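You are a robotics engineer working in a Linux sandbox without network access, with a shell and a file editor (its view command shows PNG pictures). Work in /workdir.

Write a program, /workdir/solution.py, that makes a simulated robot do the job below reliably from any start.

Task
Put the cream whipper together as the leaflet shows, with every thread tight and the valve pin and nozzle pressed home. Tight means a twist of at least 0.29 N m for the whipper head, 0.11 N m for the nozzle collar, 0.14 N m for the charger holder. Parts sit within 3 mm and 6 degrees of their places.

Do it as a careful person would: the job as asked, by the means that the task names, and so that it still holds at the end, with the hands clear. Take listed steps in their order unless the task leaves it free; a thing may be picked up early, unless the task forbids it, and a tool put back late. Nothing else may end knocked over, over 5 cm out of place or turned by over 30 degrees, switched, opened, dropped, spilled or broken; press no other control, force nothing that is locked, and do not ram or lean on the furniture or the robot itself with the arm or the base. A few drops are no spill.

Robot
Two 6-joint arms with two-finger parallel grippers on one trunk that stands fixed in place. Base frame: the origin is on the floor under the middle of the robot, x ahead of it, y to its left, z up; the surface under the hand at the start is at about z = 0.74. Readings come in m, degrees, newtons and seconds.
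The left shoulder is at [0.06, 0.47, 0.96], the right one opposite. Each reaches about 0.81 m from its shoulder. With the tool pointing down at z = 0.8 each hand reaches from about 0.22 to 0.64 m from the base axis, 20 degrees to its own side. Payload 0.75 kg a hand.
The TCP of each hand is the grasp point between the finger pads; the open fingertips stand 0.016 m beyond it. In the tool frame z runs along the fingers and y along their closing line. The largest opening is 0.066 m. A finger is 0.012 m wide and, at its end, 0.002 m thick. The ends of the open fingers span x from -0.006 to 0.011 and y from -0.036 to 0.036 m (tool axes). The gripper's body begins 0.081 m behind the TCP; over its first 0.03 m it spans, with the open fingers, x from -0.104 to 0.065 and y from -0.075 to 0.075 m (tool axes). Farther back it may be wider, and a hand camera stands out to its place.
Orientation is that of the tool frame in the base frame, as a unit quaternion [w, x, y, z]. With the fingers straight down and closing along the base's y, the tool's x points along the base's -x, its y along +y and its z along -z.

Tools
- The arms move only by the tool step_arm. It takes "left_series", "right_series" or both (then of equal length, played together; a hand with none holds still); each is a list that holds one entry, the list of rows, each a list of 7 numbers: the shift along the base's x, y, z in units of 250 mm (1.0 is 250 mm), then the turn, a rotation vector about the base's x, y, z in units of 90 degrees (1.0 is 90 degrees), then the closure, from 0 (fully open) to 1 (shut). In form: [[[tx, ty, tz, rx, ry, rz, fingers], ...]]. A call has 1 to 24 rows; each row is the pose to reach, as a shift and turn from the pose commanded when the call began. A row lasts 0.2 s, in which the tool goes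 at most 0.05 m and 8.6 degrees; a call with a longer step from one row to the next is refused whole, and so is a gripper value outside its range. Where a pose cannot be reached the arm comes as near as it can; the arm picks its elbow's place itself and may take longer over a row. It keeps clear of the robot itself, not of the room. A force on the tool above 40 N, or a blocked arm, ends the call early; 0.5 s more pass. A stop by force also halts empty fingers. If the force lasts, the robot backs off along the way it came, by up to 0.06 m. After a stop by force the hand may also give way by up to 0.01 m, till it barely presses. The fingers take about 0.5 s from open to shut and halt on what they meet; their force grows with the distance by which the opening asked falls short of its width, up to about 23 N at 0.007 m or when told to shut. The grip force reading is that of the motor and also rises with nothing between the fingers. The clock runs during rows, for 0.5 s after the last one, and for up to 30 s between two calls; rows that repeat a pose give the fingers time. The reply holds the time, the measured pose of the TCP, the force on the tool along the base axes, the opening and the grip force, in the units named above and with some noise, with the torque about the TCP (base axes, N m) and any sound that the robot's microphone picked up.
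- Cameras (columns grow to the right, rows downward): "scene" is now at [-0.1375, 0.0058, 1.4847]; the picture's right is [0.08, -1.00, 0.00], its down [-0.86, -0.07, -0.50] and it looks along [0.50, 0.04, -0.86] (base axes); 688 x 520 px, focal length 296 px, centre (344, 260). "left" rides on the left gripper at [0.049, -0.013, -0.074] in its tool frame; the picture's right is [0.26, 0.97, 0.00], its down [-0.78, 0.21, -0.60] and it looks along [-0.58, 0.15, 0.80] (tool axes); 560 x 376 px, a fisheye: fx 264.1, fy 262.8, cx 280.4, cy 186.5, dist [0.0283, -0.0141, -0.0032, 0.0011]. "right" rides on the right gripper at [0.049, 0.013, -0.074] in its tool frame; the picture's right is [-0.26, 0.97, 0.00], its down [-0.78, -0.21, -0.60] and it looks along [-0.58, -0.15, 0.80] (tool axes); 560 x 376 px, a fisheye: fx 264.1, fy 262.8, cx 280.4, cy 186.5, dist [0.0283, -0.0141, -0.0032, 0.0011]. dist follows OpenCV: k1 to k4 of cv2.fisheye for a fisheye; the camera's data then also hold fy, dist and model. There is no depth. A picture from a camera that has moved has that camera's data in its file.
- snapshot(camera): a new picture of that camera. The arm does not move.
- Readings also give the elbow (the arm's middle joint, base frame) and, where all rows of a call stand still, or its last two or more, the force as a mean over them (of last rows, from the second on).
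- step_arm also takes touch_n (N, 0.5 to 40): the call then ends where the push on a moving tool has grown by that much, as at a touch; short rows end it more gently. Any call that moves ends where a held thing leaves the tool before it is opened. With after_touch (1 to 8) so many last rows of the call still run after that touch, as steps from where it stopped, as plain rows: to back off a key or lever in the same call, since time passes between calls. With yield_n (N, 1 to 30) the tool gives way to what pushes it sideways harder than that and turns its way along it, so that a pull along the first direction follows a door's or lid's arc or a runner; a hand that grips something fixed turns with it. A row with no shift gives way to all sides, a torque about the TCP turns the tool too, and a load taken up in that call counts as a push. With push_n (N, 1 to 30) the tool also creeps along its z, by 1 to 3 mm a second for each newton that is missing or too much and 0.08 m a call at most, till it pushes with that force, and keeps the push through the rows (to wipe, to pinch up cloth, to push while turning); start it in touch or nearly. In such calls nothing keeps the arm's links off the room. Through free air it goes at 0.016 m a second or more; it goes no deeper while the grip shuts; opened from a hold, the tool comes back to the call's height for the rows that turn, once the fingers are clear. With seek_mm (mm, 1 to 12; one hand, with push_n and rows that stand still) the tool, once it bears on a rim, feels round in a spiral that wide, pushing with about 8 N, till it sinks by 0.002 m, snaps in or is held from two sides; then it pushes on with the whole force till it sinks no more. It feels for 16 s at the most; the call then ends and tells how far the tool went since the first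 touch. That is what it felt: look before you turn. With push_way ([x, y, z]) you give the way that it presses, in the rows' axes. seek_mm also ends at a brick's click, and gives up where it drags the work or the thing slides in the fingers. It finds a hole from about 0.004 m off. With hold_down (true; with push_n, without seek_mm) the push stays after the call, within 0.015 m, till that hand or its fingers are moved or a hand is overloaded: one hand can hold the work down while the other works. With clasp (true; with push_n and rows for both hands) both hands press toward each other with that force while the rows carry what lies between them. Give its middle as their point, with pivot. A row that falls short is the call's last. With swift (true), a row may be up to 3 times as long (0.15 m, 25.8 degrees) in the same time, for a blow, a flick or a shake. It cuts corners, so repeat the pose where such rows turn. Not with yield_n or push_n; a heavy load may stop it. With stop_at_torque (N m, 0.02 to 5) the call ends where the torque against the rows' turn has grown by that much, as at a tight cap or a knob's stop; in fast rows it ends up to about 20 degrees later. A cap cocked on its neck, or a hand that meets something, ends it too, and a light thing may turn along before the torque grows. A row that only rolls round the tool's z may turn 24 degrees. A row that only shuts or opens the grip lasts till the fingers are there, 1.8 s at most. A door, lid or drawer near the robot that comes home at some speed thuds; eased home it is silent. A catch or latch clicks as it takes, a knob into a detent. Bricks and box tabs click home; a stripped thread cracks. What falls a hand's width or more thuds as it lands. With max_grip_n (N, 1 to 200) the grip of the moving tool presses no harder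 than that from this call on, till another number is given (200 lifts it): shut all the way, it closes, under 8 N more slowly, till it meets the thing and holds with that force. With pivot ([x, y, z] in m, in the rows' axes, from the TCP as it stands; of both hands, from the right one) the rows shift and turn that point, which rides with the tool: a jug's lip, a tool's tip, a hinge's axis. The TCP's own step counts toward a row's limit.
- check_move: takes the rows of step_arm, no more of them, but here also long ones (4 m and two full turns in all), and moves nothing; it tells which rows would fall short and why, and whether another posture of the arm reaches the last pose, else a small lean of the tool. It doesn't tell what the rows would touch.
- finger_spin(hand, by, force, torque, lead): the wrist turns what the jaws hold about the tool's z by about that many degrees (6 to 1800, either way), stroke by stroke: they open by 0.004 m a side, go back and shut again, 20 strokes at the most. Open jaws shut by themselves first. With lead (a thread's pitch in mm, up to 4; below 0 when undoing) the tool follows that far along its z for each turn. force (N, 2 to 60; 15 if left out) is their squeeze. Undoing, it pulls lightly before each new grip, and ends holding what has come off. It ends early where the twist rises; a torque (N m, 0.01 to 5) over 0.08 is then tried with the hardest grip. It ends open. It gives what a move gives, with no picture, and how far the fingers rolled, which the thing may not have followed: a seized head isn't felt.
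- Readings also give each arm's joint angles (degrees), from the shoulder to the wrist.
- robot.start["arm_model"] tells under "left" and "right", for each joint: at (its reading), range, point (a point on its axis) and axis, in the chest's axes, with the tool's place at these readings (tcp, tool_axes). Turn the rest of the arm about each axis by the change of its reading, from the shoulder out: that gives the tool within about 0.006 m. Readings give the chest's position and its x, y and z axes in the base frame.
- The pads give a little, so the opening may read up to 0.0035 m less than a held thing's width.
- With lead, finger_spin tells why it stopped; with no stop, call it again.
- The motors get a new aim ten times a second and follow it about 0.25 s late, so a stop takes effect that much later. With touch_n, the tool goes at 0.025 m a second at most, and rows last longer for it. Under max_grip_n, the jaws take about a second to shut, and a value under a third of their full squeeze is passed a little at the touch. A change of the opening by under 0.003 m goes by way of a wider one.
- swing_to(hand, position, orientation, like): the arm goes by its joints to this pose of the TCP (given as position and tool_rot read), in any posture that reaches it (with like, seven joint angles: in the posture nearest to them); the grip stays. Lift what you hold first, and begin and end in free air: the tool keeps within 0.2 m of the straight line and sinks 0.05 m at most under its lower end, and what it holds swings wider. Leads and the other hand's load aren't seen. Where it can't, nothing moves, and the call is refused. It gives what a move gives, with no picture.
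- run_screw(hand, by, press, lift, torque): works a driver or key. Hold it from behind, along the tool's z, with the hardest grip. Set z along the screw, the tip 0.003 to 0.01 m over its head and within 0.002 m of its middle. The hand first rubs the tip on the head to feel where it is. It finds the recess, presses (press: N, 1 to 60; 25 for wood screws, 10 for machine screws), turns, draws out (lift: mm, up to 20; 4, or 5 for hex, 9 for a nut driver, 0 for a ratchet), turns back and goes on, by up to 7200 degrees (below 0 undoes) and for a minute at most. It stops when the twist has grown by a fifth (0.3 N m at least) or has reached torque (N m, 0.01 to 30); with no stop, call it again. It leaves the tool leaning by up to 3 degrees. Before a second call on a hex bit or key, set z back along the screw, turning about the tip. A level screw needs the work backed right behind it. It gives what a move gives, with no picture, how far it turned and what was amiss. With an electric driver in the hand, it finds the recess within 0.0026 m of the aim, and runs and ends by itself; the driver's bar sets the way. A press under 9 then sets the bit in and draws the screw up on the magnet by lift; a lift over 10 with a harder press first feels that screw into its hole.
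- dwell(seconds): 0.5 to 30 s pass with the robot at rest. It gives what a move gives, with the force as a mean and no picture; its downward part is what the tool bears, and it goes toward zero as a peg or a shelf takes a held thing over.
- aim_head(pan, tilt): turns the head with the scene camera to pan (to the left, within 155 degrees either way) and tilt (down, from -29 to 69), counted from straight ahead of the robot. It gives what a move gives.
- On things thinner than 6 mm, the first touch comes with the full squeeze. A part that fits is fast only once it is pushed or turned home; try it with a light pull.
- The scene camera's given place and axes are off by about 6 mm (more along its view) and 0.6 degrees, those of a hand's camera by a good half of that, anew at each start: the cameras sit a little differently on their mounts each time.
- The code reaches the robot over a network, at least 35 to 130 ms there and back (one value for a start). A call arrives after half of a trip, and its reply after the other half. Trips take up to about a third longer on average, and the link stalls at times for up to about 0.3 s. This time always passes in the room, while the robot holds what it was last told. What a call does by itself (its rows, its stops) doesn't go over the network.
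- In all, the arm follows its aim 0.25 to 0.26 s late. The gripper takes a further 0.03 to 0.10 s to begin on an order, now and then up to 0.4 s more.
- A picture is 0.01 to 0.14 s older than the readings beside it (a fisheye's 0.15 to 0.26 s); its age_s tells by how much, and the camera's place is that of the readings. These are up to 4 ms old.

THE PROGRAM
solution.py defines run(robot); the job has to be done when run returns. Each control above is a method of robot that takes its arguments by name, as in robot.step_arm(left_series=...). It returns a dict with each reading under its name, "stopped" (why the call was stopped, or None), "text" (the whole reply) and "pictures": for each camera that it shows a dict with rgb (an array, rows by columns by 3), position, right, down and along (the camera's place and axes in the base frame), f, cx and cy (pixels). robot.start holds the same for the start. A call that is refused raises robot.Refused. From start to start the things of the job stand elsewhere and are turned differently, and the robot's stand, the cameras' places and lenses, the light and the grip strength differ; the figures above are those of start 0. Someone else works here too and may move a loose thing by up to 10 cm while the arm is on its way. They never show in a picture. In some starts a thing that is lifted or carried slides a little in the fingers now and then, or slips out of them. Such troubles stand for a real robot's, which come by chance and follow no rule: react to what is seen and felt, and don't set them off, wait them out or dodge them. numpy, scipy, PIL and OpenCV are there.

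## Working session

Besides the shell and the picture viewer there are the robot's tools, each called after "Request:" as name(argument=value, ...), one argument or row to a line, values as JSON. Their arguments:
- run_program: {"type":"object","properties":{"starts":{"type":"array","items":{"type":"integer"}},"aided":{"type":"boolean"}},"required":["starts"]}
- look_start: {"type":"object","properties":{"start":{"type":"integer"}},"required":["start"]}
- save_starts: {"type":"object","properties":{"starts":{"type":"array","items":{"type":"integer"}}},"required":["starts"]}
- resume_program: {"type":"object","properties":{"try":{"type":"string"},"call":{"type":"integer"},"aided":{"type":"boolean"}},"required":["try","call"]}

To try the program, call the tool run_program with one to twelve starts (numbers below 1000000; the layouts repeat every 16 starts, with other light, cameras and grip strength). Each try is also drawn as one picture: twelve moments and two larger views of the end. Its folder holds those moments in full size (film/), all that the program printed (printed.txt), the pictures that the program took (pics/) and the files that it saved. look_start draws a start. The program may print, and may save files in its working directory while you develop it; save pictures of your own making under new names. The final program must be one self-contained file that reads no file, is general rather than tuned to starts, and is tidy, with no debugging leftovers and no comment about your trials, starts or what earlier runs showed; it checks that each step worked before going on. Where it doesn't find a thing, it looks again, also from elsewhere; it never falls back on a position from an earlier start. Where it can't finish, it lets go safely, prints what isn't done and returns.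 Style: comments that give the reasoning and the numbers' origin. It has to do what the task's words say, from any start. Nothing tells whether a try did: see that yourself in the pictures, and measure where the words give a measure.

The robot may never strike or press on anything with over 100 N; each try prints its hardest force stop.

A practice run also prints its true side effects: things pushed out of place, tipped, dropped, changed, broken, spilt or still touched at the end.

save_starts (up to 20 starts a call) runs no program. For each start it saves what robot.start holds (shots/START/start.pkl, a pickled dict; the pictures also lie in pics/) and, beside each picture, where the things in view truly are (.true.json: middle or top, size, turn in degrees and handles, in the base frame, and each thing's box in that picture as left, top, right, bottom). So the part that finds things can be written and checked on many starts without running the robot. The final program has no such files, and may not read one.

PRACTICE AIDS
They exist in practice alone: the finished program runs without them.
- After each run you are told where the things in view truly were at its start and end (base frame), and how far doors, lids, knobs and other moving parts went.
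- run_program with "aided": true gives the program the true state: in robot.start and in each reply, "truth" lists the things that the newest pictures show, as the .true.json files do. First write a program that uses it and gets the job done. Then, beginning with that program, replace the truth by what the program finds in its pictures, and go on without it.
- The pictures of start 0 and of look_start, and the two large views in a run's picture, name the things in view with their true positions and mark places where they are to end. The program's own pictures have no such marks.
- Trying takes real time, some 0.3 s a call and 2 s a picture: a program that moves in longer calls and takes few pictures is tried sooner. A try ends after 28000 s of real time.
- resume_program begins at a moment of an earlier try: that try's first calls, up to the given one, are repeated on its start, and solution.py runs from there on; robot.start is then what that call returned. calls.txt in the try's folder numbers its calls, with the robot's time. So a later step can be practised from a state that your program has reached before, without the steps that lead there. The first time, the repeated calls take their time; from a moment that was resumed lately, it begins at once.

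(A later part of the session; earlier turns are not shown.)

Request:
run_program(
  starts=[32,33,34,35,36,38,39,40,43,44,46,47],
  aided=true,
)

```text
start 32: the program ran to its end; ended at 389 s after 136 calls; force stops 0; side effects: none; picture: runs/025_start32/film.png
truly, at the start (base frame, m): whipper bottle middle [0.48, -0.129, 0.816], turned 88.0 degrees; neck gasket middle [0.418, 0.403, 0.744], turned 1.0 degrees; neck sieve middle [0.521, 0.286, 0.76], turned 78.0 degrees; whipper head middle [0.408, 0.238, 0.766], turned -89.0 degrees; valve pin middle [0.385, 0.015, 0.746], turned 5.0 degrees; nozzle collar middle [0.386, 0.087, 0.763], turned -143.0 degrees; piping nozzle middle [0.48, -0.049, 0.755], turned 19.0 degrees; charger holder middle [0.613, 0.21, 0.783], turned -116.0 degrees; cream whipper parts tray middle [0.46, 0.18, 0.749], turned -90.0 degrees
truly, at the end (base frame, m): whipper bottle middle [0.407, -0.147, 0.816], turned 89.0 degrees; neck gasket middle [0.307, 0.003, 0.769], turned 121.0 degrees; neck sieve middle [0.521, 0.286, 0.76], turned 78.0 degrees; whipper head middle [0.408, 0.238, 0.766], turned -89.0 degrees; valve pin middle [0.385, 0.015, 0.746], turned 5.0 degrees; nozzle collar middle [0.386, 0.087, 0.763], turned -143.0 degrees; piping nozzle middle [0.48, -0.049, 0.755], turned 19.0 degrees; charger holder middle [0.613, 0.21, 0.783], turned -116.0 degrees
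gasket: the gasket cannot be set down as it is held
gasket: the right arm was stopped: out of reach
Not done: gasket, sieve, head, pin, collar, nozzle, holder

start 33: the program ran to its end; ended at 932 s after 319 calls; force stops 0; side effects: none; picture: runs/025_start33/film.png
truly, at the start (base frame, m): whipper bottle middle [0.341, -0.13, 0.816], turned 74.0 degrees; neck gasket middle [0.368, 0.174, 0.748], turned 97.0 degrees; neck sieve middle [0.458, 0.22, 0.76], turned -56.0 degrees; whipper head middle [0.441, 0.036, 0.766], turned -134.0 degrees; valve pin middle [0.263, 0.008, 0.751], turned 65.0 degrees; nozzle collar middle [0.539, 0.224, 0.76], turned -19.0 degrees; piping nozzle middle [0.479, -0.192, 0.755], turned -83.0 degrees; charger holder middle [0.281, 0.103, 0.783], turned 51.0 degrees; cream whipper parts tray middle [0.41, 0.13, 0.749], turned -90.0 degrees; cream whipper leaflet middle [0.645, -0.07, 0.873], turned -85.0 degrees
truly, at the end (base frame, m): whipper bottle middle [0.347, -0.13, 0.816], turned 60.0 degrees; neck gasket middle [0.347, -0.129, 0.874], turned 85.0 degrees; whipper head middle [0.349, -0.132, 0.903], turned -131.0 degrees; valve pin middle [0.263, 0.008, 0.751], turned 65.0 degrees; nozzle collar middle [0.539, 0.224, 0.76], turned -19.0 degrees; piping nozzle middle [0.479, -0.192, 0.755], turned -83.0 degrees; charger holder middle [0.281, 0.103, 0.783], turned 51.0 degrees; cream whipper parts tray middle [0.41, 0.13, 0.749], turned -90.0 degrees
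gasket: the gasket is not where it was
head: the left arm was stopped: out of reach
head: the left arm was stopped: out of reach
the left arm was stopped: out of reach
Not done: head, pin, collar, nozzle, holder

start 34: the program did not end by itself; ended at 82 s after 30 calls; force stops 0; side effects: none; picture: runs/025_start34/film.png
truly, at the start (base frame, m): whipper bottle middle [0.453, -0.29, 0.816], turned -126.0 degrees; neck gasket middle [0.42, 0.11, 0.748], turned -90.0 degrees; neck sieve middle [0.518, 0.109, 0.76], turned -111.0 degrees; whipper head middle [0.521, -0.178, 0.762], turned -94.0 degrees; valve pin middle [0.295, 0.031, 0.751], turned -149.0 degrees; nozzle collar middle [0.299, 0.077, 0.76], turned 152.0 degrees; piping nozzle middle [0.328, -0.25, 0.755], turned -131.0 degrees; charger holder middle [0.439, -0.166, 0.783], turned -174.0 degrees; cream whipper parts tray middle [0.46, 0.03, 0.749], turned -90.0 degrees
truly, at the end (base frame, m): whipper bottle middle [0.453, -0.29, 0.816], turned -126.0 degrees; neck gasket middle [0.42, 0.11, 0.748], turned -90.0 degrees; neck sieve middle [0.518, 0.109, 0.76], turned -111.0 degrees; whipper head middle [0.521, -0.178, 0.762], turned -94.0 degrees; valve pin middle [0.295, 0.031, 0.751], turned -149.0 degrees; nozzle collar middle [0.299, 0.077, 0.76], turned 152.0 degrees; piping nozzle middle [0.328, -0.25, 0.755], turned -131.0 degrees; charger holder middle [0.439, -0.166, 0.783], turned -174.0 degrees

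start 35: the program ran to its end; ended at 2098 s after 730 calls; force stops 0; side effects: none; picture: runs/025_start35/film.png
truly, at the start (base frame, m): whipper bottle middle [0.311, -0.193, 0.816], turned 59.0 degrees; neck gasket middle [0.43, -0.039, 0.748], turned 94.0 degrees; neck sieve middle [0.36, 0.099, 0.76], turned -112.0 degrees; whipper head middle [0.434, -0.238, 0.762], turned -94.0 degrees; valve pin middle [0.587, 0.055, 0.751], turned -45.0 degrees; nozzle collar middle [0.52, 0.21, 0.76], turned -7.0 degrees; piping nozzle middle [0.436, 0.091, 0.759], turned 125.0 degrees; charger holder middle [0.308, 0.177, 0.783], turned 145.0 degrees; cream whipper parts tray middle [0.41, 0.03, 0.749], turned -90.0 degrees; cream whipper leaflet middle [0.665, -0.228, 0.873], turned -89.0 degrees
truly, at the end (base frame, m): whipper bottle middle [0.309, -0.191, 0.816], turned 24.0 degrees; neck gasket middle [0.309, -0.191, 0.874], turned 59.0 degrees; whipper head middle [0.306, -0.19, 0.9], turned 66.0 degrees; nozzle collar middle [0.303, -0.204, 0.93], turned 164.0 degrees; piping nozzle middle [0.304, -0.205, 0.955], turned -161.0 degrees; charger holder middle [0.316, -0.177, 0.955], turned -138.0 degrees
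sieve: the sieve is not where it was
pin: the pin is not where it was
holder: neither hand can move the holder
holder: the holder is not in the grip
Not done: holder

start 36: the simulator could not run this start; take another

start 38: the program ran to its end; ended at 662 s after 228 calls; force stops 0; side effects: none; picture: runs/025_start38/film.png
truly, at the start (base frame, m): whipper bottle middle [0.335, -0.122, 0.816], turned 12.0 degrees; neck gasket middle [0.44, 0.277, 0.748], turned 146.0 degrees; neck sieve middle [0.628, 0.253, 0.756], turned -177.0 degrees; whipper head middle [0.442, -0.08, 0.762], turned -13.0 degrees; valve pin middle [0.468, -0.14, 0.751], turned 4.0 degrees; nozzle collar middle [0.544, -0.061, 0.76], turned 75.0 degrees; piping nozzle middle [0.499, 0.177, 0.759], turned 38.0 degrees; charger holder middle [0.433, 0.364, 0.783], turned -95.0 degrees; cream whipper parts tray middle [0.46, 0.18, 0.749], turned -90.0 degrees; cream whipper leaflet middle [0.693, -0.036, 0.873], turned -91.0 degrees
truly, at the end (base frame, m): whipper bottle middle [0.335, -0.121, 0.816], turned 12.0 degrees; neck gasket middle [0.336, -0.121, 0.874], turned 100.0 degrees; neck sieve middle [0.278, 0.018, 0.756], turned -166.0 degrees; whipper head middle [0.442, -0.08, 0.762], turned -13.0 degrees; valve pin middle [0.468, -0.14, 0.751], turned 4.0 degrees; nozzle collar middle [0.544, -0.061, 0.76], turned 75.0 degrees; piping nozzle middle [0.499, 0.177, 0.759], turned 38.0 degrees; charger holder middle [0.433, 0.364, 0.783], turned -95.0 degrees
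gasket: the gasket is not in the grip
sieve: the right arm was stopped: stopped in row 6 (right hand): the held thing left the tool; the commanded pose is now the measured one
sieve: the left arm was stopped: stopped in row 4 (left hand): the held thing left the tool; the commanded pose is now the measured one
Not done: sieve, head, pin, collar, nozzle, holder

start 39: the program ran to its end; ended at 407 s after 132 calls; force stops 0; side effects: none; picture: runs/025_start39/film.png
truly, at the start (base frame, m): whipper bottle middle [0.316, -0.14, 0.816], turned -7.0 degrees; neck gasket middle [0.29, 0.281, 0.744], turned 24.0 degrees; neck sieve middle [0.308, 0.116, 0.76], turned 172.0 degrees; whipper head middle [0.436, -0.113, 0.762], turned -43.0 degrees; valve pin middle [0.297, -0.063, 0.751], turned 145.0 degrees; nozzle collar middle [0.502, 0.145, 0.76], turned -128.0 degrees; piping nozzle middle [0.364, -0.07, 0.755], turned -19.0 degrees; charger holder middle [0.379, 0.273, 0.783], turned -11.0 degrees; cream whipper parts tray middle [0.36, 0.08, 0.749], turned -90.0 degrees; cream whipper leaflet middle [0.614, -0.146, 0.873], turned -85.0 degrees
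truly, at the end (base frame, m): whipper bottle middle [0.32, -0.182, 0.816], turned -15.0 degrees; neck gasket middle [0.336, 0.005, 0.774], turned 120.0 degrees; neck sieve middle [0.308, 0.116, 0.76], turned 172.0 degrees; whipper head middle [0.436, -0.113, 0.762], turned -43.0 degrees; nozzle collar middle [0.502, 0.145, 0.76], turned -128.0 degrees; piping nozzle middle [0.364, -0.07, 0.755], turned -19.0 degrees; charger holder middle [0.379, 0.273, 0.783], turned -11.0 degrees
gasket: the right arm was stopped: out of reach
gasket: the right arm was stopped: out of reach
Not done: gasket, sieve, head, pin, collar, nozzle, holder

start 40: the simulator could not run this start; take another

start 43: the program ran to its end; ended at 265 s after 88 calls; force stops 0; side effects: none; picture: runs/025_start43/film.png
truly, at the start (base frame, m): whipper bottle middle [0.442, -0.071, 0.816], turned 127.0 degrees; neck gasket middle [0.536, 0.314, 0.744], turned 143.0 degrees; whipper head middle [0.495, 0.124, 0.766], turned -172.0 degrees; valve pin middle [0.337, 0.221, 0.746], turned -91.0 degrees; nozzle collar middle [0.474, -0.244, 0.76], turned -17.0 degrees; piping nozzle middle [0.304, 0.298, 0.755], turned -66.0 degrees; charger holder middle [0.35, -0.056, 0.783], turned 16.0 degrees; cream whipper parts tray middle [0.46, 0.13, 0.749], turned -90.0 degrees; cream whipper leaflet middle [0.693, -0.155, 0.873], turned -92.0 degrees
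truly, at the end (base frame, m): whipper bottle middle [0.37, -0.18, 0.816], turned 127.0 degrees; neck gasket middle [0.317, -0.001, 0.744], turned 114.0 degrees; neck sieve middle [0.537, -0.078, 0.756], turned 9.0 degrees; whipper head middle [0.495, 0.124, 0.766], turned -172.0 degrees; valve pin middle [0.337, 0.221, 0.746], turned -91.0 degrees; nozzle collar middle [0.474, -0.244, 0.76], turned -17.0 degrees; piping nozzle middle [0.304, 0.298, 0.755], turned -66.0 degrees; charger holder middle [0.35, -0.056, 0.783], turned 16.0 degrees; cream whipper parts tray middle [0.46, 0.13, 0.749], turned -90.0 degrees; cream whipper leaflet middle [0.693, -0.155, 0.873], turned -92.0 degrees
gasket: the right arm was stopped: out of reach
gasket: the right arm was stopped: out of reach
the right arm was stopped: out of reach
Not done: gasket, sieve, head, pin, collar, nozzle, holder

start 44: the program ran to its end; ended at 1104 s after 389 calls; force stops 0; side effects: none; picture: runs/025_start44/film.png
truly, at the start (base frame, m): whipper bottle middle [0.301, -0.149, 0.816], turned -129.0 degrees; neck gasket middle [0.362, 0.114, 0.748], turned 75.0 degrees; neck sieve middle [0.411, 0.015, 0.76], turned -52.0 degrees; whipper head middle [0.529, 0.097, 0.762], turned -79.0 degrees; valve pin middle [0.342, -0.265, 0.751], turned -176.0 degrees; nozzle collar middle [0.28, -0.054, 0.763], turned -119.0 degrees; piping nozzle middle [0.309, -0.251, 0.755], turned -18.0 degrees; charger holder middle [0.434, -0.247, 0.783], turned -22.0 degrees; cream whipper parts tray middle [0.347, 0.061, 0.749], turned -86.0 degrees; cream whipper leaflet middle [0.579, -0.189, 0.873], turned -92.0 degrees
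truly, at the end (base frame, m): whipper bottle middle [0.363, -0.134, 0.816], turned -146.0 degrees; neck gasket middle [0.363, -0.134, 0.874], turned -2.0 degrees; whipper head middle [0.36, -0.133, 0.9], turned 69.0 degrees; valve pin middle [0.358, -0.147, 0.923], turned -161.0 degrees; nozzle collar middle [0.28, -0.053, 0.763], turned -119.0 degrees; piping nozzle middle [0.309, -0.251, 0.755], turned -18.0 degrees; charger holder middle [0.434, -0.247, 0.783], turned -22.0 degrees
collar: neither hand can move the collar
collar: the right arm was stopped: out of reach
Not done: collar, nozzle, holder

start 46: the simulator could not run this start; take another

start 47: the simulator could not run this start; take another
```

```bash
cd /workdir/runs; free -m; for s in 32 33 34 38 39 43 44; do echo "== $s"; grep -E "TROUBLE|STOP|Trace|Error" 025_start$s/notes.txt | cut -c1-220; tail -1 025_start$s/notes.txt | cut -c1-100; done; ls 025_*; cat 025_start34/printed.txt; dmesg 2>/dev/null | tail -5
```

```text
               total        used        free      shared  buff/cache   available
Mem:            3987         365        3483          13         360        3621
Swap:              0           0           0
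== 32
76 189s TROUBLE the gasket cannot be set down as it is held @ mount fetch relocate
129 203s TROUBLE the right arm was stopped: out of reach @ mount fetch relocate take travel check
129 203s TROUBLE the right arm was stopped: out of reach @ mount fetch relocate take travel check
== 33
32 76s TROUBLE the gasket is not where it was @ mount fetch relocate take examine
252 137s TROUBLE the left arm was stopped: out of reach @ mount screw hold travel check
313 156s TROUBLE the left arm was stopped: out of reach @ mount screw hold travel check
319 156s TROUBLE the left arm was stopped: out of reach @ free_hands withdraw line check
319 156s TROUBLE the left arm was stopped: out of reach @ free_hands withdraw line check
== 34
0 1s survey
== 38
65 87s TROUBLE the gasket is not in the grip @ mount fetch take feel
177 111s STOP stopped in row 6 (right hand): the held thing left the tool; the commanded pose is now the measured one
177 111s TROUBLE the right arm was stopped: stopped in row 6 (right hand): the held thing left the tool; the commanded pose is now the measured one @ mount insert bring travel check
222 195s STOP stopped in row 4 (left hand): the held thing left the tool; the commanded pose is now the measured one
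222 195s TROUBLE the left arm was stopped: stopped in row 4 (left hand): the held thing left the tool; the commanded pose is now the measured one @ mount fetch relocate lift line check
222 195s TROUBLE the left arm was stopped: stopped in row 4 (left hand): the held thing left the too
== 39
88 83s TROUBLE the right arm was stopped: out of reach @ fetch relocate take settle line check
125 94s TROUBLE the right arm was stopped: out of reach @ mount fetch relocate take travel check
125 94s TROUBLE the right arm was stopped: out of reach @ mount fetch relocate take travel check
== 43
84 93s TROUBLE the right arm was stopped: out of reach @ fetch relocate take settle line check
86 93s TROUBLE the right arm was stopped: out of reach @ free_hands withdraw line check
88 93s TROUBLE the right arm was stopped: out of reach @ free_hands withdraw line check
88 93s TROUBLE the right arm was stopped: out of reach @ free_hands withdraw line check
== 44
348 196s TROUBLE neither hand can move the collar @ mount fetch relocate
383 209s TROUBLE the right arm was stopped: out of reach @ mount fetch relocate take travel check
383 209s TROUBLE the right arm was stopped: out of reach @ mount fetch relocate take travel check
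025_start32:
calls.txt
film
film.png
log.pkl
notes.txt
pics
printed.txt
solution.py

025_start33:
calls.txt
film
film.png
log.pkl
notes.txt
pics
printed.txt
solution.py

025_start34:
calls.txt
film
film.png
notes.txt
pics
printed.txt
solution.py

025_start35:
calls.txt
film
film.png
log.pkl
notes.txt
pics
printed.txt
solution.py

025_start36:
notes.txt
pics
printed.txt
solution.py

025_start38:
calls.txt
film
film.png
log.pkl
notes.txt
pics
printed.txt
solution.py

025_start39:
calls.txt
film
film.png
log.pkl
notes.txt
pics
printed.txt
solution.py

025_start40:
notes.txt
pics
printed.txt
solution.py

025_start43:
calls.txt
film
film.png
log.pkl
notes.txt
pics
printed.txt
solution.py

025_start44:
calls.txt
film
film.png
log.pkl
notes.txt
pics
printed.txt
solution.py

025_start46:
notes.txt
pics
printed.txt
solution.py

025_start47:
notes.txt
pics
printed.txt
solution.py
```

```bash
cd /workdir/runs; grep -vE "look |search|choose" 025_start35/notes.txt | cut -c1-260 | sed -n '12,200p' | grep -vE "^[0-9]+ [0-9]+s    (tray|leaflet|bottle|gasket|sieve|head|pin|collar|nozzle|holder) est"
```

```text
30 78s ===== gasket
30 78s take right gasket [45.  0.]
43 79s   taken w 58.8 miss [ 0.6 -0.3 -0.6]
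45 80s   lifted [ 0.4  0.3 16. ] axis [ 0.01 -0.   -1.  ]
60 82s   passes True [-0.3  0.5 -5.3] F [-0.5 -0.8  2.2]
64 82s   lowered left -0.2 F [-0.3 -0.1  6.3]
65 83s   attach gasket [ -0.4   0.2 131. ] gasket est[ 314 -193  876] t0 true[ 312 -193  875] t1 y95
70 84s DONE gasket h 130.5 gasket est[ 314 -193  875] t0 true[ 311 -193  874] t0 y95 | bottle est[ 314 -193  816] t0 true[ 311 -193  816] t0 y59
70 84s ===== sieve
70 84s relocate sieve
70 84s take right sieve [ 60. -30.]
82 86s   taken w 45.1 miss [ 1.5 -0.5  1.6]
84 87s   lifted [14.8 -0.1 38. ] axis [-0.49  0.   -0.87]
88 87s   lowered left 0.2 F [-1.7 -2.5  5.4]
94 89s relocated sieve est[382 -40 761] t0 true[379 -40 760] t0 y-157
94 89s take right sieve [90.  0.]
96 92s TROUBLE the sieve is not where it was @ mount fetch take examine
102 92s survey
130 107s ===== sieve
130 107s take right sieve [45.  0.]
143 108s   taken w 45.9 miss [ 1.7 -0.6  0.2]
145 108s   lifted [ 0.7  0.2 40.8] axis [ 0. -0. -1.]
159 111s   passes True [ 0.8  1.  -3.9] F [-1.2 -0.5  2. ]
163 111s   lowered left -0.0 F [-1.4 -2.1  5.7]
164 111s   attach sieve [  1.    0.2 128.3] sieve est[ 314 -193  885] t0 true[ 312 -193  884] t1 y-160
169 112s DONE sieve h 128.3 sieve est[ 314 -193  885] t0 true[ 312 -193  884] t0 y-160 | bottle est[ 313 -193  816] t0 true[ 311 -193  816] t0 y59
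169 112s ===== head
169 112s take right head [105.   0.]
177 119s   taken w 59.0 miss [ 0.8  0.2 -0.6]
179 120s   lifted [ 0.8  0.  30.3] axis [-0. -0. -1.]
190 122s   passes True [ 0.5 -0.7 -2.6] F [-0.9 -2.   0. ]
194 122s   lowered left 2.9 F [ 0.4  0.7 13.5]
195 122s   attach head [  0.4   0.7 146.9] head est[ 315 -192  909] t0 y105 true[ 311 -192  907] t1 y107
201 122s   stroke False -71:0.07 18:0.04 108:0.09 145:0.02 F [-1.  -1.7  4.8] [ 310 -194  905] t0 y161
203 122s hold
221 124s   held w 64.4 [0.9 0.3 4.4] bottle est[ 313 -193  816] t0 true[ 311 -191  816] t0 y28
225 124s take right head [45.  0.]
235 130s   taken w 59.5 miss [-0.5 -0.4 -0.3]
241 130s   stroke False -66:0.09 23:0.06 113:0.04 144:0.06 F [-1.6 -1.2  0.6] [ 312 -195  903] t0 y-139
245 130s take right head [-45.   0.]
254 136s   taken w 59.5 miss [ 0.6 -0.  -1. ]
259 136s   stroke False -36:0.02 53:0.08 144:0.05 F [-0.3 -1.2  1.7] [ 311 -191  902] t0 y-49
263 136s take right head [-105.    0.]
274 143s   taken w 58.6 miss [ 0.8 -0.2 -0.5]
279 143s   stroke True -66:0.08 23:0.04 80:-0.29 F [-1.5 -0.8 -1.2] [ 306 -192  901] t0 y73
286 143s   tighten True 80:-0.06 80:0.16 80:0.37 81:0.52 82:0.52 83:0.64 83:-0.03
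299 150s DONE head h 138.0 head est[ 311 -192  900] t1 y69 true[ 306 -192  900] t0 y70 | bottle est[ 311 -192  816] t0 true[ 308 -193  816] t0 y28
299 150s ===== pin
299 150s relocate pin
300 151s take left pin [-45. -30.]
310 152s   taken w 10.7 miss [2.3 0.4 0.6]
312 152s   lifted [10.3  0.3 27.5] axis [-0.51 -0.01 -0.86]
314 154s TROUBLE the pin is not where it was @ mount fetch relocate put_down look
317 154s   lowered left -0.2 F [-2.2  2.1  5.4]
322 157s TROUBLE the pin is not where it was @ mount fetch relocate put_down examine
328 157s survey
356 167s ===== pin
356 167s take right pin [60.  0.]
365 170s   taken w 10.9 miss [ 0.2  0.2 -0.5]
367 171s   lifted [-0.2  0.1 28.8] axis [ 0.01 -0.   -1.  ]
376 173s   passes True [ 0.3  0.3 -1.8] F [-0.6 -0.8  4. ]
377 173s   lowered left -0.8 F [4.9 5.3 0.7]
378 174s   attach pin [-14.   -0.1  38.3] pin est[ 306 -205  928] t1 true[ 304 -206  929] t1 y-59
383 174s HEARD snap
384 174s   pressed F [ 1.3  0.8 18.3]
389 174s DONE pin h 33.1 pin est[ 306 -206  923] t0 true[ 304 -206  923] t0 y-59 | bottle est[ 311 -193  816] t0 true[ 309 -193  816] t0 y28
389 174s ===== collar
389 174s relocate collar
390 175s take left collar [-30.   0.]
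398 177s   taken w 22.9 miss [-0.2  0.2 -1.4]
400 177s   lifted [ 0.1  0.1 29.2] axis [ 0. -0. -1.]
404 178s   lowered left 0.1 F [ 1.1 -1.9  1.7]
410 179s relocated collar est[285 -20 759] t0 true[284 -20 760] t0 y-7
410 179s take right collar [45.  0.]
420 181s   taken w 22.4 miss [0.4 0.3 0.1]
422 181s   lifted [ 0.5 -0.1 30. ] axis [ 0.  0. -1.]
432 183s   passes True [ 0.3 -0.8 -3.6] F [-0.9 -0.4  1.5]
435 184s   passes True [-0.6 -0.1 -3. ] F [-0.2 -1.   0.7]
436 184s   lowered left -0.9 F [5.5 4.7 0.9]
437 184s   attach collar [-14.1   0.2  37.3] collar est[ 305 -207  935] t0 true[ 304 -206  935] t0 y164
443 184s   stroke False -71:0.04 18:0.05 108:-0.02 144:-0.03 F [ 1.4  2.1 13.2] [ 304 -207  934] t0 y-138
445 184s hold
455 186s   held w 64.4 [0.4 0.3 4.1] bottle est[ 310 -195  816] t0 true[ 308 -194  816] t0 y28
465 186s   stroke False -75:0.03 14:0.01 104:0.07 144:0.07 F [ 0.3 -0.3  5.7] [ 304 -208  932] t0 y-85
475 186s   stroke False -75:0.07 14:-0.02 105:0.03 144:0.04 F [2.9 1.1 6.3] [ 302 -209  931] t0 y-29
483 186s   stroke True -74:0.06 -11:-0.06 F [-1.8 -2.  -0.2] [ 301 -209  931] t1 y177
492 186s   tighten True -11:0.13 -10:0.12 -9:0.19 -7:0.15 -6:0.17 -5:0.22 -3:0.19 -1:0.25 -1:0.04
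505 187s DONE collar h 33.6 collar est[ 304 -209  931] t0 true[ 302 -209  930] t0 y167 | bottle est[ 309 -196  816] t0 true[ 307 -196  816] t0 y27
505 187s ===== nozzle
505 188s relocate nozzle
505 188s take right nozzle [ 60. -30.]
513 189s   taken w 17.0 miss [ 0.5  0.5 -0.1]
515 190s   lifted [ 4.   0.1 18.4] axis [-0.51 -0.01 -0.86]
520 190s   lowered left 0.1 F [-3.2 -4.2  6.3]
526 192s relocated nozzle est[370 -41 759] t0 true[368 -40 759] t0 y-143
526 192s take right nozzle [-45.   0.]
537 193s   taken w 17.0 miss [-0.4  0.1 -0.8]
539 194s   lifted [-0.   0.  19.1] axis [-0.01 -0.01 -1.  ]
553 197s   passes True [ 0.   0.2 -2.8] F [-0.7 -1.3  3.5]
557 197s   lowered left 0.7 F [1.  1.5 9. ]
558 198s   attach nozzle [ 0.1 -0.  32.9] nozzle est[ 304 -209  959] t0 true[ 302 -209  959] t0 y-156
563 198s HEARD snap
564 198s   pressed F [ 1.6  1.6 16.8]
569 199s DONE nozzle h 28.4 nozzle est[ 304 -208  954] t0 true[ 302 -209  954] t0 y-155 | bottle est[ 309 -196  816] t0 true[ 307 -196  816] t0 y27
569 199s ===== holder
569 199s relocate holder
569 199s take right holder [-75.  45.]
582 200s   taken w 23.4 miss [-0.6 -1.1  0.2]
584 201s   lifted [-49.6  -0.7  58.1] axis [ 0.71  0.01 -0.71]
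590 201s   lowered left 0.5 F [5.  3.9 2.5]
596 202s relocated holder est[372 -37 787] t0 true[370 -37 787] t0 y-171
596 202s take right holder [15.  0.]
598 203s relocate holder
598 216s TROUBLE neither hand can move the holder @ mount fetch relocate
604 216s survey
632 225s ===== holder
632 225s relocate holder
632 226s take right holder [ 105. -135.]
635 227s relocated holder est[372 -39 787] t0 true[370 -37 787] t0 y-171
635 227s take right holder [0. 0.]
645 228s   taken w 24.3 miss [-0.6 -0.9 -0.9]
647 229s   lifted [-1.  -0.8 78.1] axis [ 0.    0.01 -1.  ]
663 231s   passes True [-1.6  0.1 -4.8] F [-2.1 -1.5 -1. ]
664 231s   lowered left -1.3 F [4.8 6.2 0.9]
665 232s   attach holder [15.5  1.1 37.5] holder est[ 312 -183  959] t0 true[ 313 -181  961] t0 y-18
671 232s   stroke False -71:0.06 19:0.05 109:-0.00 144:0.05 F [-3.1 -3.3  2.7] [ 313 -180  960] t0 y39
673 232s hold
684 233s   held w 64.3 [0.3 0.1 4.2] bottle est[ 307 -197  816] t0 true[ 307 -194  816] t0 y23
694 233s   stroke False -75:0.04 14:0.06 104:0.01 144:0.06 F [2.3 2.9 7.1] [ 313 -181  958] t0 y86
704 233s   stroke False -75:0.02 14:0.09 104:0.07 144:0.04 F [ 0.9 -0.4  5.1] [ 313 -182  957] t0 y135
714 234s   stroke False -75:0.05 14:0.04 104:0.05 145:0.04 F [-0.6 -1.7  3.8] [ 311 -181  955] t0 y-167
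718 234s TROUBLE the holder is not in the grip @ mount screw regrip feel
```

```bash
cd /workdir/runs; for s in 32 33 34 35 36 38 39 40 43 44 46 47; do d=025_start$s; echo $s $(stat -c %y $d/solution.py | cut -c12-19) first $(ls -tr --time-style=+%T -l $d/pics | sed -n 2p | awk '{print $6}') n=$(ls $d/pics | grep -c png) last $(stat -c %y $d/notes.txt | cut -c12-19) "$(tail -1 $d/notes.txt | cut -c1-60)" $(du -sm $d/log.pkl 2>/dev/null| cut -f1)MB; done; ls -l --time-style=+%T 025_start35/pics | grep png | awk '{print $6,$7}' | awk 'NR<16 || NR%8==0' | tr '\n' ' '; cat 025_start36/printed.txt; tail -3 025_start34/calls.txt | cut -c1-200
```

```text
32 00:32:17 first 00:00:00 n=40 last 00:55:41 129 203s TROUBLE the right arm was stopped: out of reach @ m 28MB
33 00:32:51 first 00:00:00 n=83 last 01:11:28 319 156s TROUBLE the left arm was stopped: out of reach @ fr 57MB
34 00:32:48 first 00:00:00 n=16 last 00:32:51 0 1s survey MB
35 00:32:49 first 00:00:00 n=151 last 02:09:57 718 234s TROUBLE the holder is not in the grip @ mount screw 103MB
36 00:31:43 first 00:00:00 n=16 last 00:44:08 30 58s   search gasket 1 0.64 MB
38 00:32:17 first 00:00:00 n=67 last 01:01:15 222 195s TROUBLE the left arm was stopped: stopped in row 4  47MB
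39 00:32:16 first 00:00:00 n=41 last 00:52:25 125 94s TROUBLE the right arm was stopped: out of reach @ mo 29MB
40 00:31:43 first 00:00:00 n=16 last 00:44:07 30 59s   search gasket 1 0.64 MB
43 00:32:51 first 00:00:00 n=27 last 00:51:08 88 93s TROUBLE the right arm was stopped: out of reach @ fre 19MB
44 00:32:16 first 00:00:00 n=85 last 01:27:33 383 209s TROUBLE the right arm was stopped: out of reach @ m 58MB
46 00:31:41 first 00:00:00 n=16 last 00:33:55 30 21s   search collar 1 0.42 MB
47 00:31:43 first 00:00:00 n=16 last 00:33:54 30 20s   search gasket 1 0.72 MB
00:00:00 000_left.png 00:00:00 000_right.png 00:00:00 000_scene.png 00:00:00 005_scene.png 00:00:00 008_left.png 00:00:00 010_left.png 00:00:00 013_left.png 00:00:00 015_left.png 00:00:00 018_left.png 00:00:00 022_right.png 00:00:00 024_right.png 00:00:00 028_right.png 00:00:00 031_right.png 00:00:00 034_right.png 00:00:00 037_right.png 00:00:00 039_right.png 00:00:00 091_right.png 00:00:00 133_left.png 00:00:00 153_right.png 00:00:00 181_right.png 00:00:00 220_right.png 00:00:00 293_right.png 00:00:00 369_left.png 00:00:00 393_right.png 00:00:00 416_right.png 00:00:00 451_left.png 00:00:00 484_right.png 00:00:00 571_right.png 00:00:00 610_right.png 00:00:00 656_right.png 00:00:00 680_right.png 00:00:00 700_right.png 28 77.4 s step_arm
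29 78.2 s snapshot
30 82.3 s step_arm
```

```bash
cd /workdir/dev; cat src/25_picture.py src/35_find.py; cat sv.py s7.py
```

```text
# ---------------------------------------------------------------------------------------------
# Pictures.
# ---------------------------------------------------------------------------------------------

class Picture:
    """One picture with its lens, its colours sorted into classes and its edges."""

    BINS = 12  # edge directions are told apart in steps of 15 degrees

    def __init__(self, camera, data):
        self.camera = camera
        self.focal = np.array([data["f"], data.get("fy", data["f"])])
        self.centre = np.array([data["cx"], data["cy"]])
        self.fisheye = data["dist"] if data.get("model") == "fisheye" else None
        left, _, right = np.linalg.svd(np.array([data[k] for k in ("right", "down", "along")]).T)
        self.pose = pose(data["position"], left @ right)
        rgb = np.asarray(data["rgb"], np.float32)
        self.size = np.array(rgb.shape[1::-1])
        # The lens blurs in linear light, so only there does an edge keep its place.
        self.light = cv2.GaussianBlur((rgb / 255) ** 2.2, (0, 0), 0.5)
        soft = cv2.GaussianBlur(rgb, (0, 0), 0.8)
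        self.colours = self.sort_colours(soft)
        # A coloured part's edges lie within 3 pixels of its colour; steel takes on any.
        self.tints = {name: cv2.dilate(np.uint8(mask), np.ones((7, 7))) > 0
                      for name, mask in [*self.colours.items(), (None, soft[..., 0] >= 0)]}
        # Edges must stand out of the grain, which the median slope of the picture measures.
        dx, dy = cv2.Sobel(soft, cv2.CV_32F, 1, 0), cv2.Sobel(soft, cv2.CV_32F, 0, 1)
        self.grain = np.median(np.hypot(dx, dy).max(2)[soft.mean(2) > 40])
        self.edges = self.edge_distances(soft, 6 + 1.5 * self.grain)
        self.clear = np.ones(rgb.shape[:2], np.uint8)  # 0 where the robot is in the way
        if self.fisheye is not None:
            v, u = np.indices(rgb.shape[:2])
            self.clear[np.hypot(u - self.centre[0], v - self.centre[1]) > 1.06 * self.focal[0]] = 0

    @staticmethod
    def sort_colours(soft):
        """Red, brass, blue and black pixels. Most of the room is grey, which sets the white."""
        level = np.log(soft + 8)
        grey = level.mean(2)
        red, blue = (level[..., k] - level[..., 1] for k in (0, 2))
        lit = (grey > np.log(60)) & (grey < np.log(230))
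        red, blue = red - np.median(red[lit]), blue - np.median(blue[lit])
        around = cv2.morphologyEx(grey, cv2.MORPH_CLOSE, np.ones((61, 61)))
        return {"red": (red > 0.3) & (red > -2 * blue),
                "brass": (blue < -0.2) & (red > 0) & (red < -2 * blue),
                "blue": (blue > 0.2) & (red < -0.15),
                "black": (grey < around - 0.45) & (grey < np.log(85)) & (blue < 0.3) & (red < 0.2)}

    def edge_distances(self, soft, least):
        """For each direction, every pixel's distance from the nearest edge that runs so."""
        dx, dy = cv2.Sobel(soft, cv2.CV_32F, 1, 0), cv2.Sobel(soft, cv2.CV_32F, 0, 1)
        edge = cv2.Canny(dx.astype(np.int16), dy.astype(np.int16), least, 1.8 * least,
                         L2gradient=True) > 0
        twice = np.arctan2(np.atleast_3d(2 * dx * dy).sum(2), np.atleast_3d(dx * dx - dy * dy).sum(2))
        return np.array([cv2.distanceTransform(np.uint8(
            ~edge | (abs(wrap(twice - 2 * np.pi * k / self.BINS)) > 40 * DEG)), cv2.DIST_L2, 5)
            for k in range(self.BINS)])

    def pixels(self, points):
        X = (points - self.pose[:3, 3]) @ self.pose[:3, :3]
        if self.fisheye is None:
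            return X[..., :2] / np.maximum(X[..., 2:], MM) * self.focal + self.centre
        r = np.hypot(X[..., :1], X[..., 1:2]) + 1e-12
        angle = np.minimum(np.arctan2(r, X[..., 2:]), 1.7)
        bent = angle * np.polyval([*self.fisheye[::-1], 1], angle * angle)
        return X[..., :2] * (bent / r) * self.focal + self.centre

    def slopes(self, points):
        """The points' pixels, and how these change as the points shift."""
        uv = self.pixels(points + np.eye(4, 3)[:, None] * 1e-6)
        return uv[3], np.moveaxis(uv[:3] - uv[3], 0, -1) / 1e-6

    def normals(self, points, tangents):
        t = unit(self.pixels(points + 0.1 * MM * tangents) - self.pixels(points))
        return np.stack([t[..., 1], -t[..., 0]], -1)

    def at(self, layer, uv, *first):
        """A layer's values at these pixels; off the picture, those of its border."""
        u, v = np.moveaxis(np.clip(uv + 0.5, 0, self.size - 1).astype(int), -1, 0)
        return layer[(*first, v, u)]

    def shows(self, uv, clear):
        return ((uv > 3) & (uv < self.size - 4)).all(-1) & (self.at(clear, uv) > 0)

    def direction(self, normals):
        turn = np.arctan2(normals[..., 1], normals[..., 0]) / np.pi
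        return np.round(turn * self.BINS).astype(int) % self.BINS

    def gaps(self, edges, uv, normals):
        return self.at(edges, uv, self.direction(normals))

    def cover(self, clear, points, margin):
        """Blanks what the convex lump round these points covers, and `margin` pixels more."""
        # The outline is convex on a flat film; a fisheye then bends its sides.
        eye = self.pose[:3, 3]
        toward = turn_onto(UP, unit(points.mean(0) - eye))
        X = (points - eye) @ toward
        X = X / np.maximum(X[:, 2:], MM)
        rim = X[ConvexHull(X[:, :2]).vertices]
        rim = np.linspace(unit(rim), unit(np.roll(rim, -1, 0)), 8, axis=1).reshape(-1, 3)
        if toward[:, 2] @ self.pose[:3, 2] > 0:
            rim = np.clip(self.pixels(eye + rim @ toward.T), -3000, 3000).round().astype(np.int32)
            cv2.fillPoly(clear, [rim], 0)
            cv2.polylines(clear, [rim], True, 0, 2 * margin)

    def snap(self, layer, uv, normals, reach):
        """How far along each normal the likeliest edge lies, and whether there is one."""
        steps = np.arange(-reach - 1, reach + 1.1, 0.5)
        line = np.float32(uv[:, None] + steps[:, None] * normals[:, None])
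        light = np.atleast_3d(cv2.remap(layer, line, None, cv2.INTER_CUBIC,
                                        borderMode=cv2.BORDER_REPLICATE))
        slope = np.linalg.norm(light[:, 2:] - light[:, :-2], axis=2)
        level = 255 * np.maximum(light, 0) ** (1 / 2.2)
        contrast = abs(level[:, 3:-1] - level[:, 1:-3]).max(2)
        before, here, after, steps = slope[:, :-2], slope[:, 1:-1], slope[:, 2:], steps[2:-2]
        peak = (here > before) & (here >= after) & (contrast > 0.8 + self.grain / 5)
        worth = peak * np.sqrt(contrast) * np.exp(-(steps / reach) ** 2)
        best = np.arange(len(uv)), worth.argmax(1)
        bend = np.minimum(before - 2 * here + after, -1e-9)[best]
        return steps[best[1]] + 0.25 * (before - after)[best] / bend, worth[best] > 0


# ---------------------------------------------------------------------------------------------
# Finding things whose place is not known: each shape is slid over the table, and scored by the
# share of its edges that the pictures bear out.
# ---------------------------------------------------------------------------------------------

def sheet(x, y, z, step):
    return np.stack(np.meshgrid(*(np.linspace(a, b, 1 + int(np.ceil((b - a) / step - 1e-6)))
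                                  for a, b in (x, y, z))), -1).reshape(-1, 3)


CELL, TILE = 3 * MM, 48 * MM  # a cell is a pixel of the scene camera; over a tile a view is linear
CHANCE = 0.2  # the score of a shape laid over clutter; where it belongs it scores 0.35 to 0.75
FAIR, SURE = 0.3, 0.38
UPRIGHT = [np.eye(3)]
TUMBLED = [rot_y(np.pi)] + [rot_z(heading) @ rot_y(np.pi / 2) for heading in ROUND]


class Finder:
    """Searches pictures whose cameras' poses are known to a few mm, in the table's frame."""

    def __init__(self, world, pictures):
        self.world, self.pictures = world, pictures
        self.table = world.pose("table")

    def boards(self, colour, slack=1.3):
        """For each picture, what an edge at a pixel scores, and whether the pixel counts.

        The layers for the edges' directions lie one under the other, so that one lookup does all.
        """
        boards = []
        for picture in self.pictures:
            counts = np.pad(np.float32(picture.clear[3:-3, 3:-3]), 3)
            near = np.exp(-(picture.edges / slack) ** 2) * picture.tints[colour]
            board = np.stack(np.broadcast_arrays((near - CHANCE) * counts, counts), -1)
            boards.append(np.float32(board).reshape(-1, picture.size[0], 2))
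        return boards

    def match(self, boards, group, P, reach):
        """Slides a group of shapes up to `reach` from P. Returns the best score and pose."""
        shifts = sheet((-reach, reach), (-reach, reach), (0, 0), CELL)
        side = int(np.sqrt(len(shifts)))
        shifts[:, 2] = self.world.ground(carry(P, group[0][0].middle) + shifts)
        T, moves = self.table @ P, np.float32(np.c_[shifts, np.ones(len(shifts))])
        total, count = 0, 0
        for picture, board in zip(self.pictures, boards):
            uv = picture.pixels(carry(T, group[0][0].middle))
            if not (abs(uv - picture.centre) < picture.size / 2 + 20).all():
                continue
            eye = carry(inverse(T), picture.pose[:3, 3])
            points, tangents = visible_edges(group, group, eye, picture.focal[0])
            points = carry(T, points)
            uv, slopes = picture.slopes(points)
            layer = picture.direction(np.einsum("pck,pk->pc", slopes, tangents @ T[:3, :3].T)[:, ::-1] * [1, -1])
            u, v = (moves @ np.float32(np.c_[slopes[:, k], uv[:, k]].T) for k in (0, 1))
            v = np.clip(v, 0, np.float32(picture.size[1] - 1)) + np.float32(layer * picture.size[1])
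            score, shown = cv2.reduce(cv2.remap(board, u, v, cv2.INTER_NEAREST), 1, cv2.REDUCE_SUM)[:, 0].T
            score = score.reshape(side, side)
            # Each view may be off by a cell.
            total += (score + 2 * cv2.dilate(score, np.ones((3, 3)))).ravel() / 3
            count += 0.75 * shown + 0.25 * len(points)
        scores = CHANCE + np.atleast_1d(total / (count + 30))  # few points prove little
        return scores.max(), shifted(P, shifts[scores.argmax()])

    def tiles(self, shape, area):
        """The tiles of this area with a spot round which most views show edges of the right colour."""
        tiles = sheet(*area, (0, 0), TILE)
        spots = tiles[:, None] + sheet((-2, 2), (-2, 2), (0, 0), 1) * TILE / 5 + UP * min(shape.radius, shape.height / 2)
        votes = np.zeros(spots.shape[:2])
        for picture in self.pictures:
            edges = (picture.edges.min(0) == 0) & (picture.clear > 0) & picture.tints[shape.colour]
            free = cv2.distanceTransform(np.uint8(~edges), cv2.DIST_L2, 3)
            uv, slopes = picture.slopes(carry(self.table, spots.reshape(-1, 3)))
            reach = (shape.radius + 6 * MM) * np.linalg.norm(slopes, axis=2).max(1)
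            near = np.where(picture.at(free, uv) < reach, 1, -1)
            votes += (picture.shows(uv, picture.clear) * near).reshape(votes.shape)
        votes = votes.max(1)
        return tiles[votes > 0]

    def group(self, name):
        world = self.world
        return world.group(world.riders(name), name) if name in world.parent else [(SHAPES[name], pose())]

    def cores(self, name):
        """What of a thing, and of all that it bears, is round about its axis."""
        return [(part.core, T) for part, T in self.group(name) if np.hypot(*T[:2, 3]) < 5 * MM]

    def search(self, name, area, turns):
        """The best score and pose of a thing, with all that it bears, turned one of these ways."""
        shape, group = SHAPES[name], self.group(name)
        boards = self.boards(shape.colour)

        def best(group, spots, turns, reach):
            found = [self.match(boards, group, shape.resting(spot, R), reach)
                     for spot in spots for R in turns]
            # With 25 ways to lie, clutter comes to match one of them: each gets a handicap.
            return max(((score - 0.05 * (P[2, 2] < 0.9), P) for score, P in found),
                       key=lambda pair: pair[0], default=(0, None))

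        score, P = best(self.cores(name), self.tiles(shape, area), turns, TILE / 2)
        if score and any(part.lines for part, _ in group):
            spins = [P[:3, :3] @ rot_z(a) for a in np.arange(0, 360, 8) * DEG]
            P = best(group, [carry(P, shape.middle) * [1, 1, 0]], spins, CELL)[1]
        return score, P

    def blank(self, name):
        """Blanks a known thing in all pictures, so that no other one claims its edges."""
        shape, corners = SHAPES[name], np.array(list(product((-1, 1), repeat=3)))
        lumps = [shape.hull] if name in PARTS else [
            carry(T, corners * (half + [rounding, rounding, 0])) for T, half, rounding in shape.blocks]
        for picture, lump in product(self.pictures, lumps):
            picture.cover(picture.clear, carry(self.world.pose(name), lump), 1)

    def identify(self, names, area, last):
        """Enters these things in the world: those still in their `last` pose, then plain cases."""
        self.blank("tray")
        self.blank("leaflet")
        names = sorted(names, key=lambda name: (name != "bottle", SHAPES[name].colour is None,
                                                -SHAPES[name].radius))
        for least, turns in ((FAIR, None), (SURE, UPRIGHT), (FAIR, UPRIGHT + TUMBLED)):
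            for name in [name for name in names if turns or name in last]:
                score, P = self.search(name, area, turns) if turns else self.match(
                    self.boards(SHAPES[name].colour), self.cores(name), last[name], 3 * CELL)
                if score > least:
                    names.remove(name)
                    self.world.stand(name, P, 4)
                    for part in self.world.riders(name):
                        self.blank(part)
        if names:
            raise Trouble("not found: " + ", ".join(names))

    def on_table(self, uv, height):
        """The points at this height over the table that the scene camera has at these pixels."""
        picture = self.pictures[0]
        T = inverse(self.table) @ picture.pose
        rays = np.c_[(uv - picture.centre) / picture.focal, np.ones(len(uv))] @ T[:3, :3].T
        return T[:3, 3] + rays * (height - T[2, 3]) / rays[:, 2:]

    def tray(self):
        """The tray is the largest blue patch."""
        count, labels, stats, _ = cv2.connectedComponentsWithStats(
            cv2.morphologyEx(np.uint8(self.pictures[0].colours["blue"]), cv2.MORPH_OPEN, np.ones((3, 3))))
        if count > 1:
            patch = np.argwhere(labels == 1 + stats[1:, cv2.CC_STAT_AREA].argmax())[:, ::-1]
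            middle, size, turn = cv2.minAreaRect(np.float32(self.on_table(patch, 6 * MM)[:, :2]))
            if np.allclose(sorted(size)[::-1], 2 * TRAY_HALF, atol=0.04):
                return pose([*middle, 0], rot_z((turn + 90 * (size[0] < size[1])) * DEG))
        raise Trouble("the tray is not in view")

    def leaflet(self):
        """The leaflet stands behind the tray, facing the robot."""
        group, tray = [(SHAPES["leaflet"], pose())], self.world.local("tray")[:3, 3]
        spots = tray + sheet((0.12, 0.36), (-0.48, 0.48), (0, 0), TILE)
        boards = self.boards(None, slack=2.5)
        score, P = max((self.match(boards, group, pose(spot, rot_z(turn * DEG)), TILE / 2)
                        for spot in spots for turn in range(-114, -65, 4)), key=lambda found: found[0])
        if score < SURE:
            raise Trouble("the leaflet is not in view")
        return P

    def front(self):
        """The table's front edge: the first sharp step in brightness from the tray on."""
        picture, tray = self.pictures[0], self.world.local("tray")[:3, 3]
        xs = tray[0] - np.arange(0.11, 0.35, CELL)
        points = np.array([sheet((x, x), (-0.4, 0.2), (0, 0), 0.01) for x in xs])
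        uv = picture.pixels(carry(self.table, points))
        across = picture.gaps(picture.edges, uv, picture.normals(carry(self.table, points), np.eye(3)[1]))
        return xs[np.argmax(np.median(across, axis=1) < 1.5)]
# offline: survey pictures of a run, with the state at identify()
exec(open('/workdir/dev/rp.py').read())
def restore(W,st):
    W.x,W.cov,W.base,W.parent,W.last=st['x'].copy(),st['cov'].astype(float),dict(st['base']),dict(st['parent']),dict(st['last'])
def survey(path,k=0):
    D=load(path); S=D['extra']['surveys'][k]; W,G=replay(D); pics=[]
    for p in G:
        i=[j for j,e in enumerate(D['log']) if e is p.e][0]
        if i>=S['n']: break
        restore(W,p.e['world']); W.prepare(p); pics.append(p)
    pics=pics[-len(S['poses']):]
    restore(W,S['world'])
    for p,T in zip(pics,S['poses']): p.pose=T
    return D,S,W,pics
def truepose(D,k):
    t=D['truth'][k]
    if t['tilt']>45:
        return None
    return tpose(k,t)
def setup_truth(D,W):
    Tt=tpose('tray',D['truth']['tray']); Te=W.local('tray')
    if abs(wrap(yaw_of(Tt)-yaw_of(Te)))>np.pi/2: Tt=Tt@pose(R=rot_z(np.pi))
    C=Te@inverse(Tt); out={}
    for k in PARTS:
        t=D['truth'][k]
        if t['tilt']>45: 
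            out[k]=C@SHAPES[k].resting(np.r_[t['centre'][:2],t['foot_top_z'][0]-TABLE_Z],rot_z(t['yaw']*DEG-np.pi/2)@rot_y(np.pi/2))
        else: out[k]=C@tpose(k,t)
    return out
def edgeview(W,p,TP):
    im=(255*(p.rgb/255.)**.8).astype(np.uint8); im[p.clear==0]//=3
    im[p.edges.min(0)==0]=(255,0,255)
    im=cv2.resize(im,None,fx=1.5,fy=1.5,interpolation=cv2.INTER_NEAREST)
    for n,P in TP.items():
        T=W.pose('table')@P; g=[(SHAPES[n],pose())]
        pts,_=visible_edges(g,g,carry(inverse(T),p.pose[:3,3]),p.focal[0])
        for uv in p.pixels(carry(T,pts)):
            if abs(uv).max()<2000: cv2.circle(im,tuple(np.round(((uv+.5)*1.5-.5)*4).astype(int)),4,(0,255,0),-1,cv2.LINE_AA,2)
    return im
def resurvey(path):
    D=load(path); W,G=replay(D); pics=[]; sh=[]; taken=[]
    n=D['extra']['surveys'][0]['n']
    for p in G:
        if [j for j,e in enumerate(D['log']) if e is p.e][0]>=n: break
        W.prepare(p); pics.append(p)
        if p.camera=='scene':
            F=Finder(W,[p]); W.put('tray','table',F.tray(),spread(0,2,5,0)); sh.append(W.fit(p,'tray'))
            st=D['extra']['surveys'][0]['world']; W.stand('leaflet',st['base']['leaflet'],8); W.loosen('tray',spread(0,1,3,0))
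        else:
            sh.append(W.fit(p,'tray')); taken.append((p,inverse(W.pose('tray'))@p.pose))
    W.aim(pics[0])
    for p,f in taken: p.pose=W.pose('tray')@f
    return D,D['extra']['surveys'][0],W,pics,sh
exec(open('sv.py').read())
for s in sys.argv[1:]:
    D,S,W,pics,shs=resurvey('../runs/023_start%s'%s); TP=setup_truth(D,W); F=Finder(W,pics); t0=time.time()
    F0=Finder(W,pics[:1]); L=F0.leaflet(); t1=time.time()
    try: F.identify(PARTS,((S['front']+.01,S['front']+.48),(-.62,.52)))
    except Trouble as e: print(e)
    o=[]
    for n in PARTS:
        if n in W.parent:
            P=W.local(n); m=SHAPES[n].middle
            o.append('%s %d%s'%(n[:3],np.linalg.norm(carry(P,m)-carry(TP[n],m))*1000,' a%d'%(np.arccos(np.clip(P[:3,2]@TP[n][:3,2],-1,1))/DEG) if P[2,2]<.9 or TP[n][2,2]<.9 else ' y%d'%(wrap(yaw_of(P)-yaw_of(TP[n]))/DEG) if n=='head' else ''))
    print(s,' | '.join(o),'leaf',((L-W.local('leaflet'))[:2,3]*1000).round(),'%.1f %.1fs'%(t1-t0,time.time()-t1),flush=True)
```

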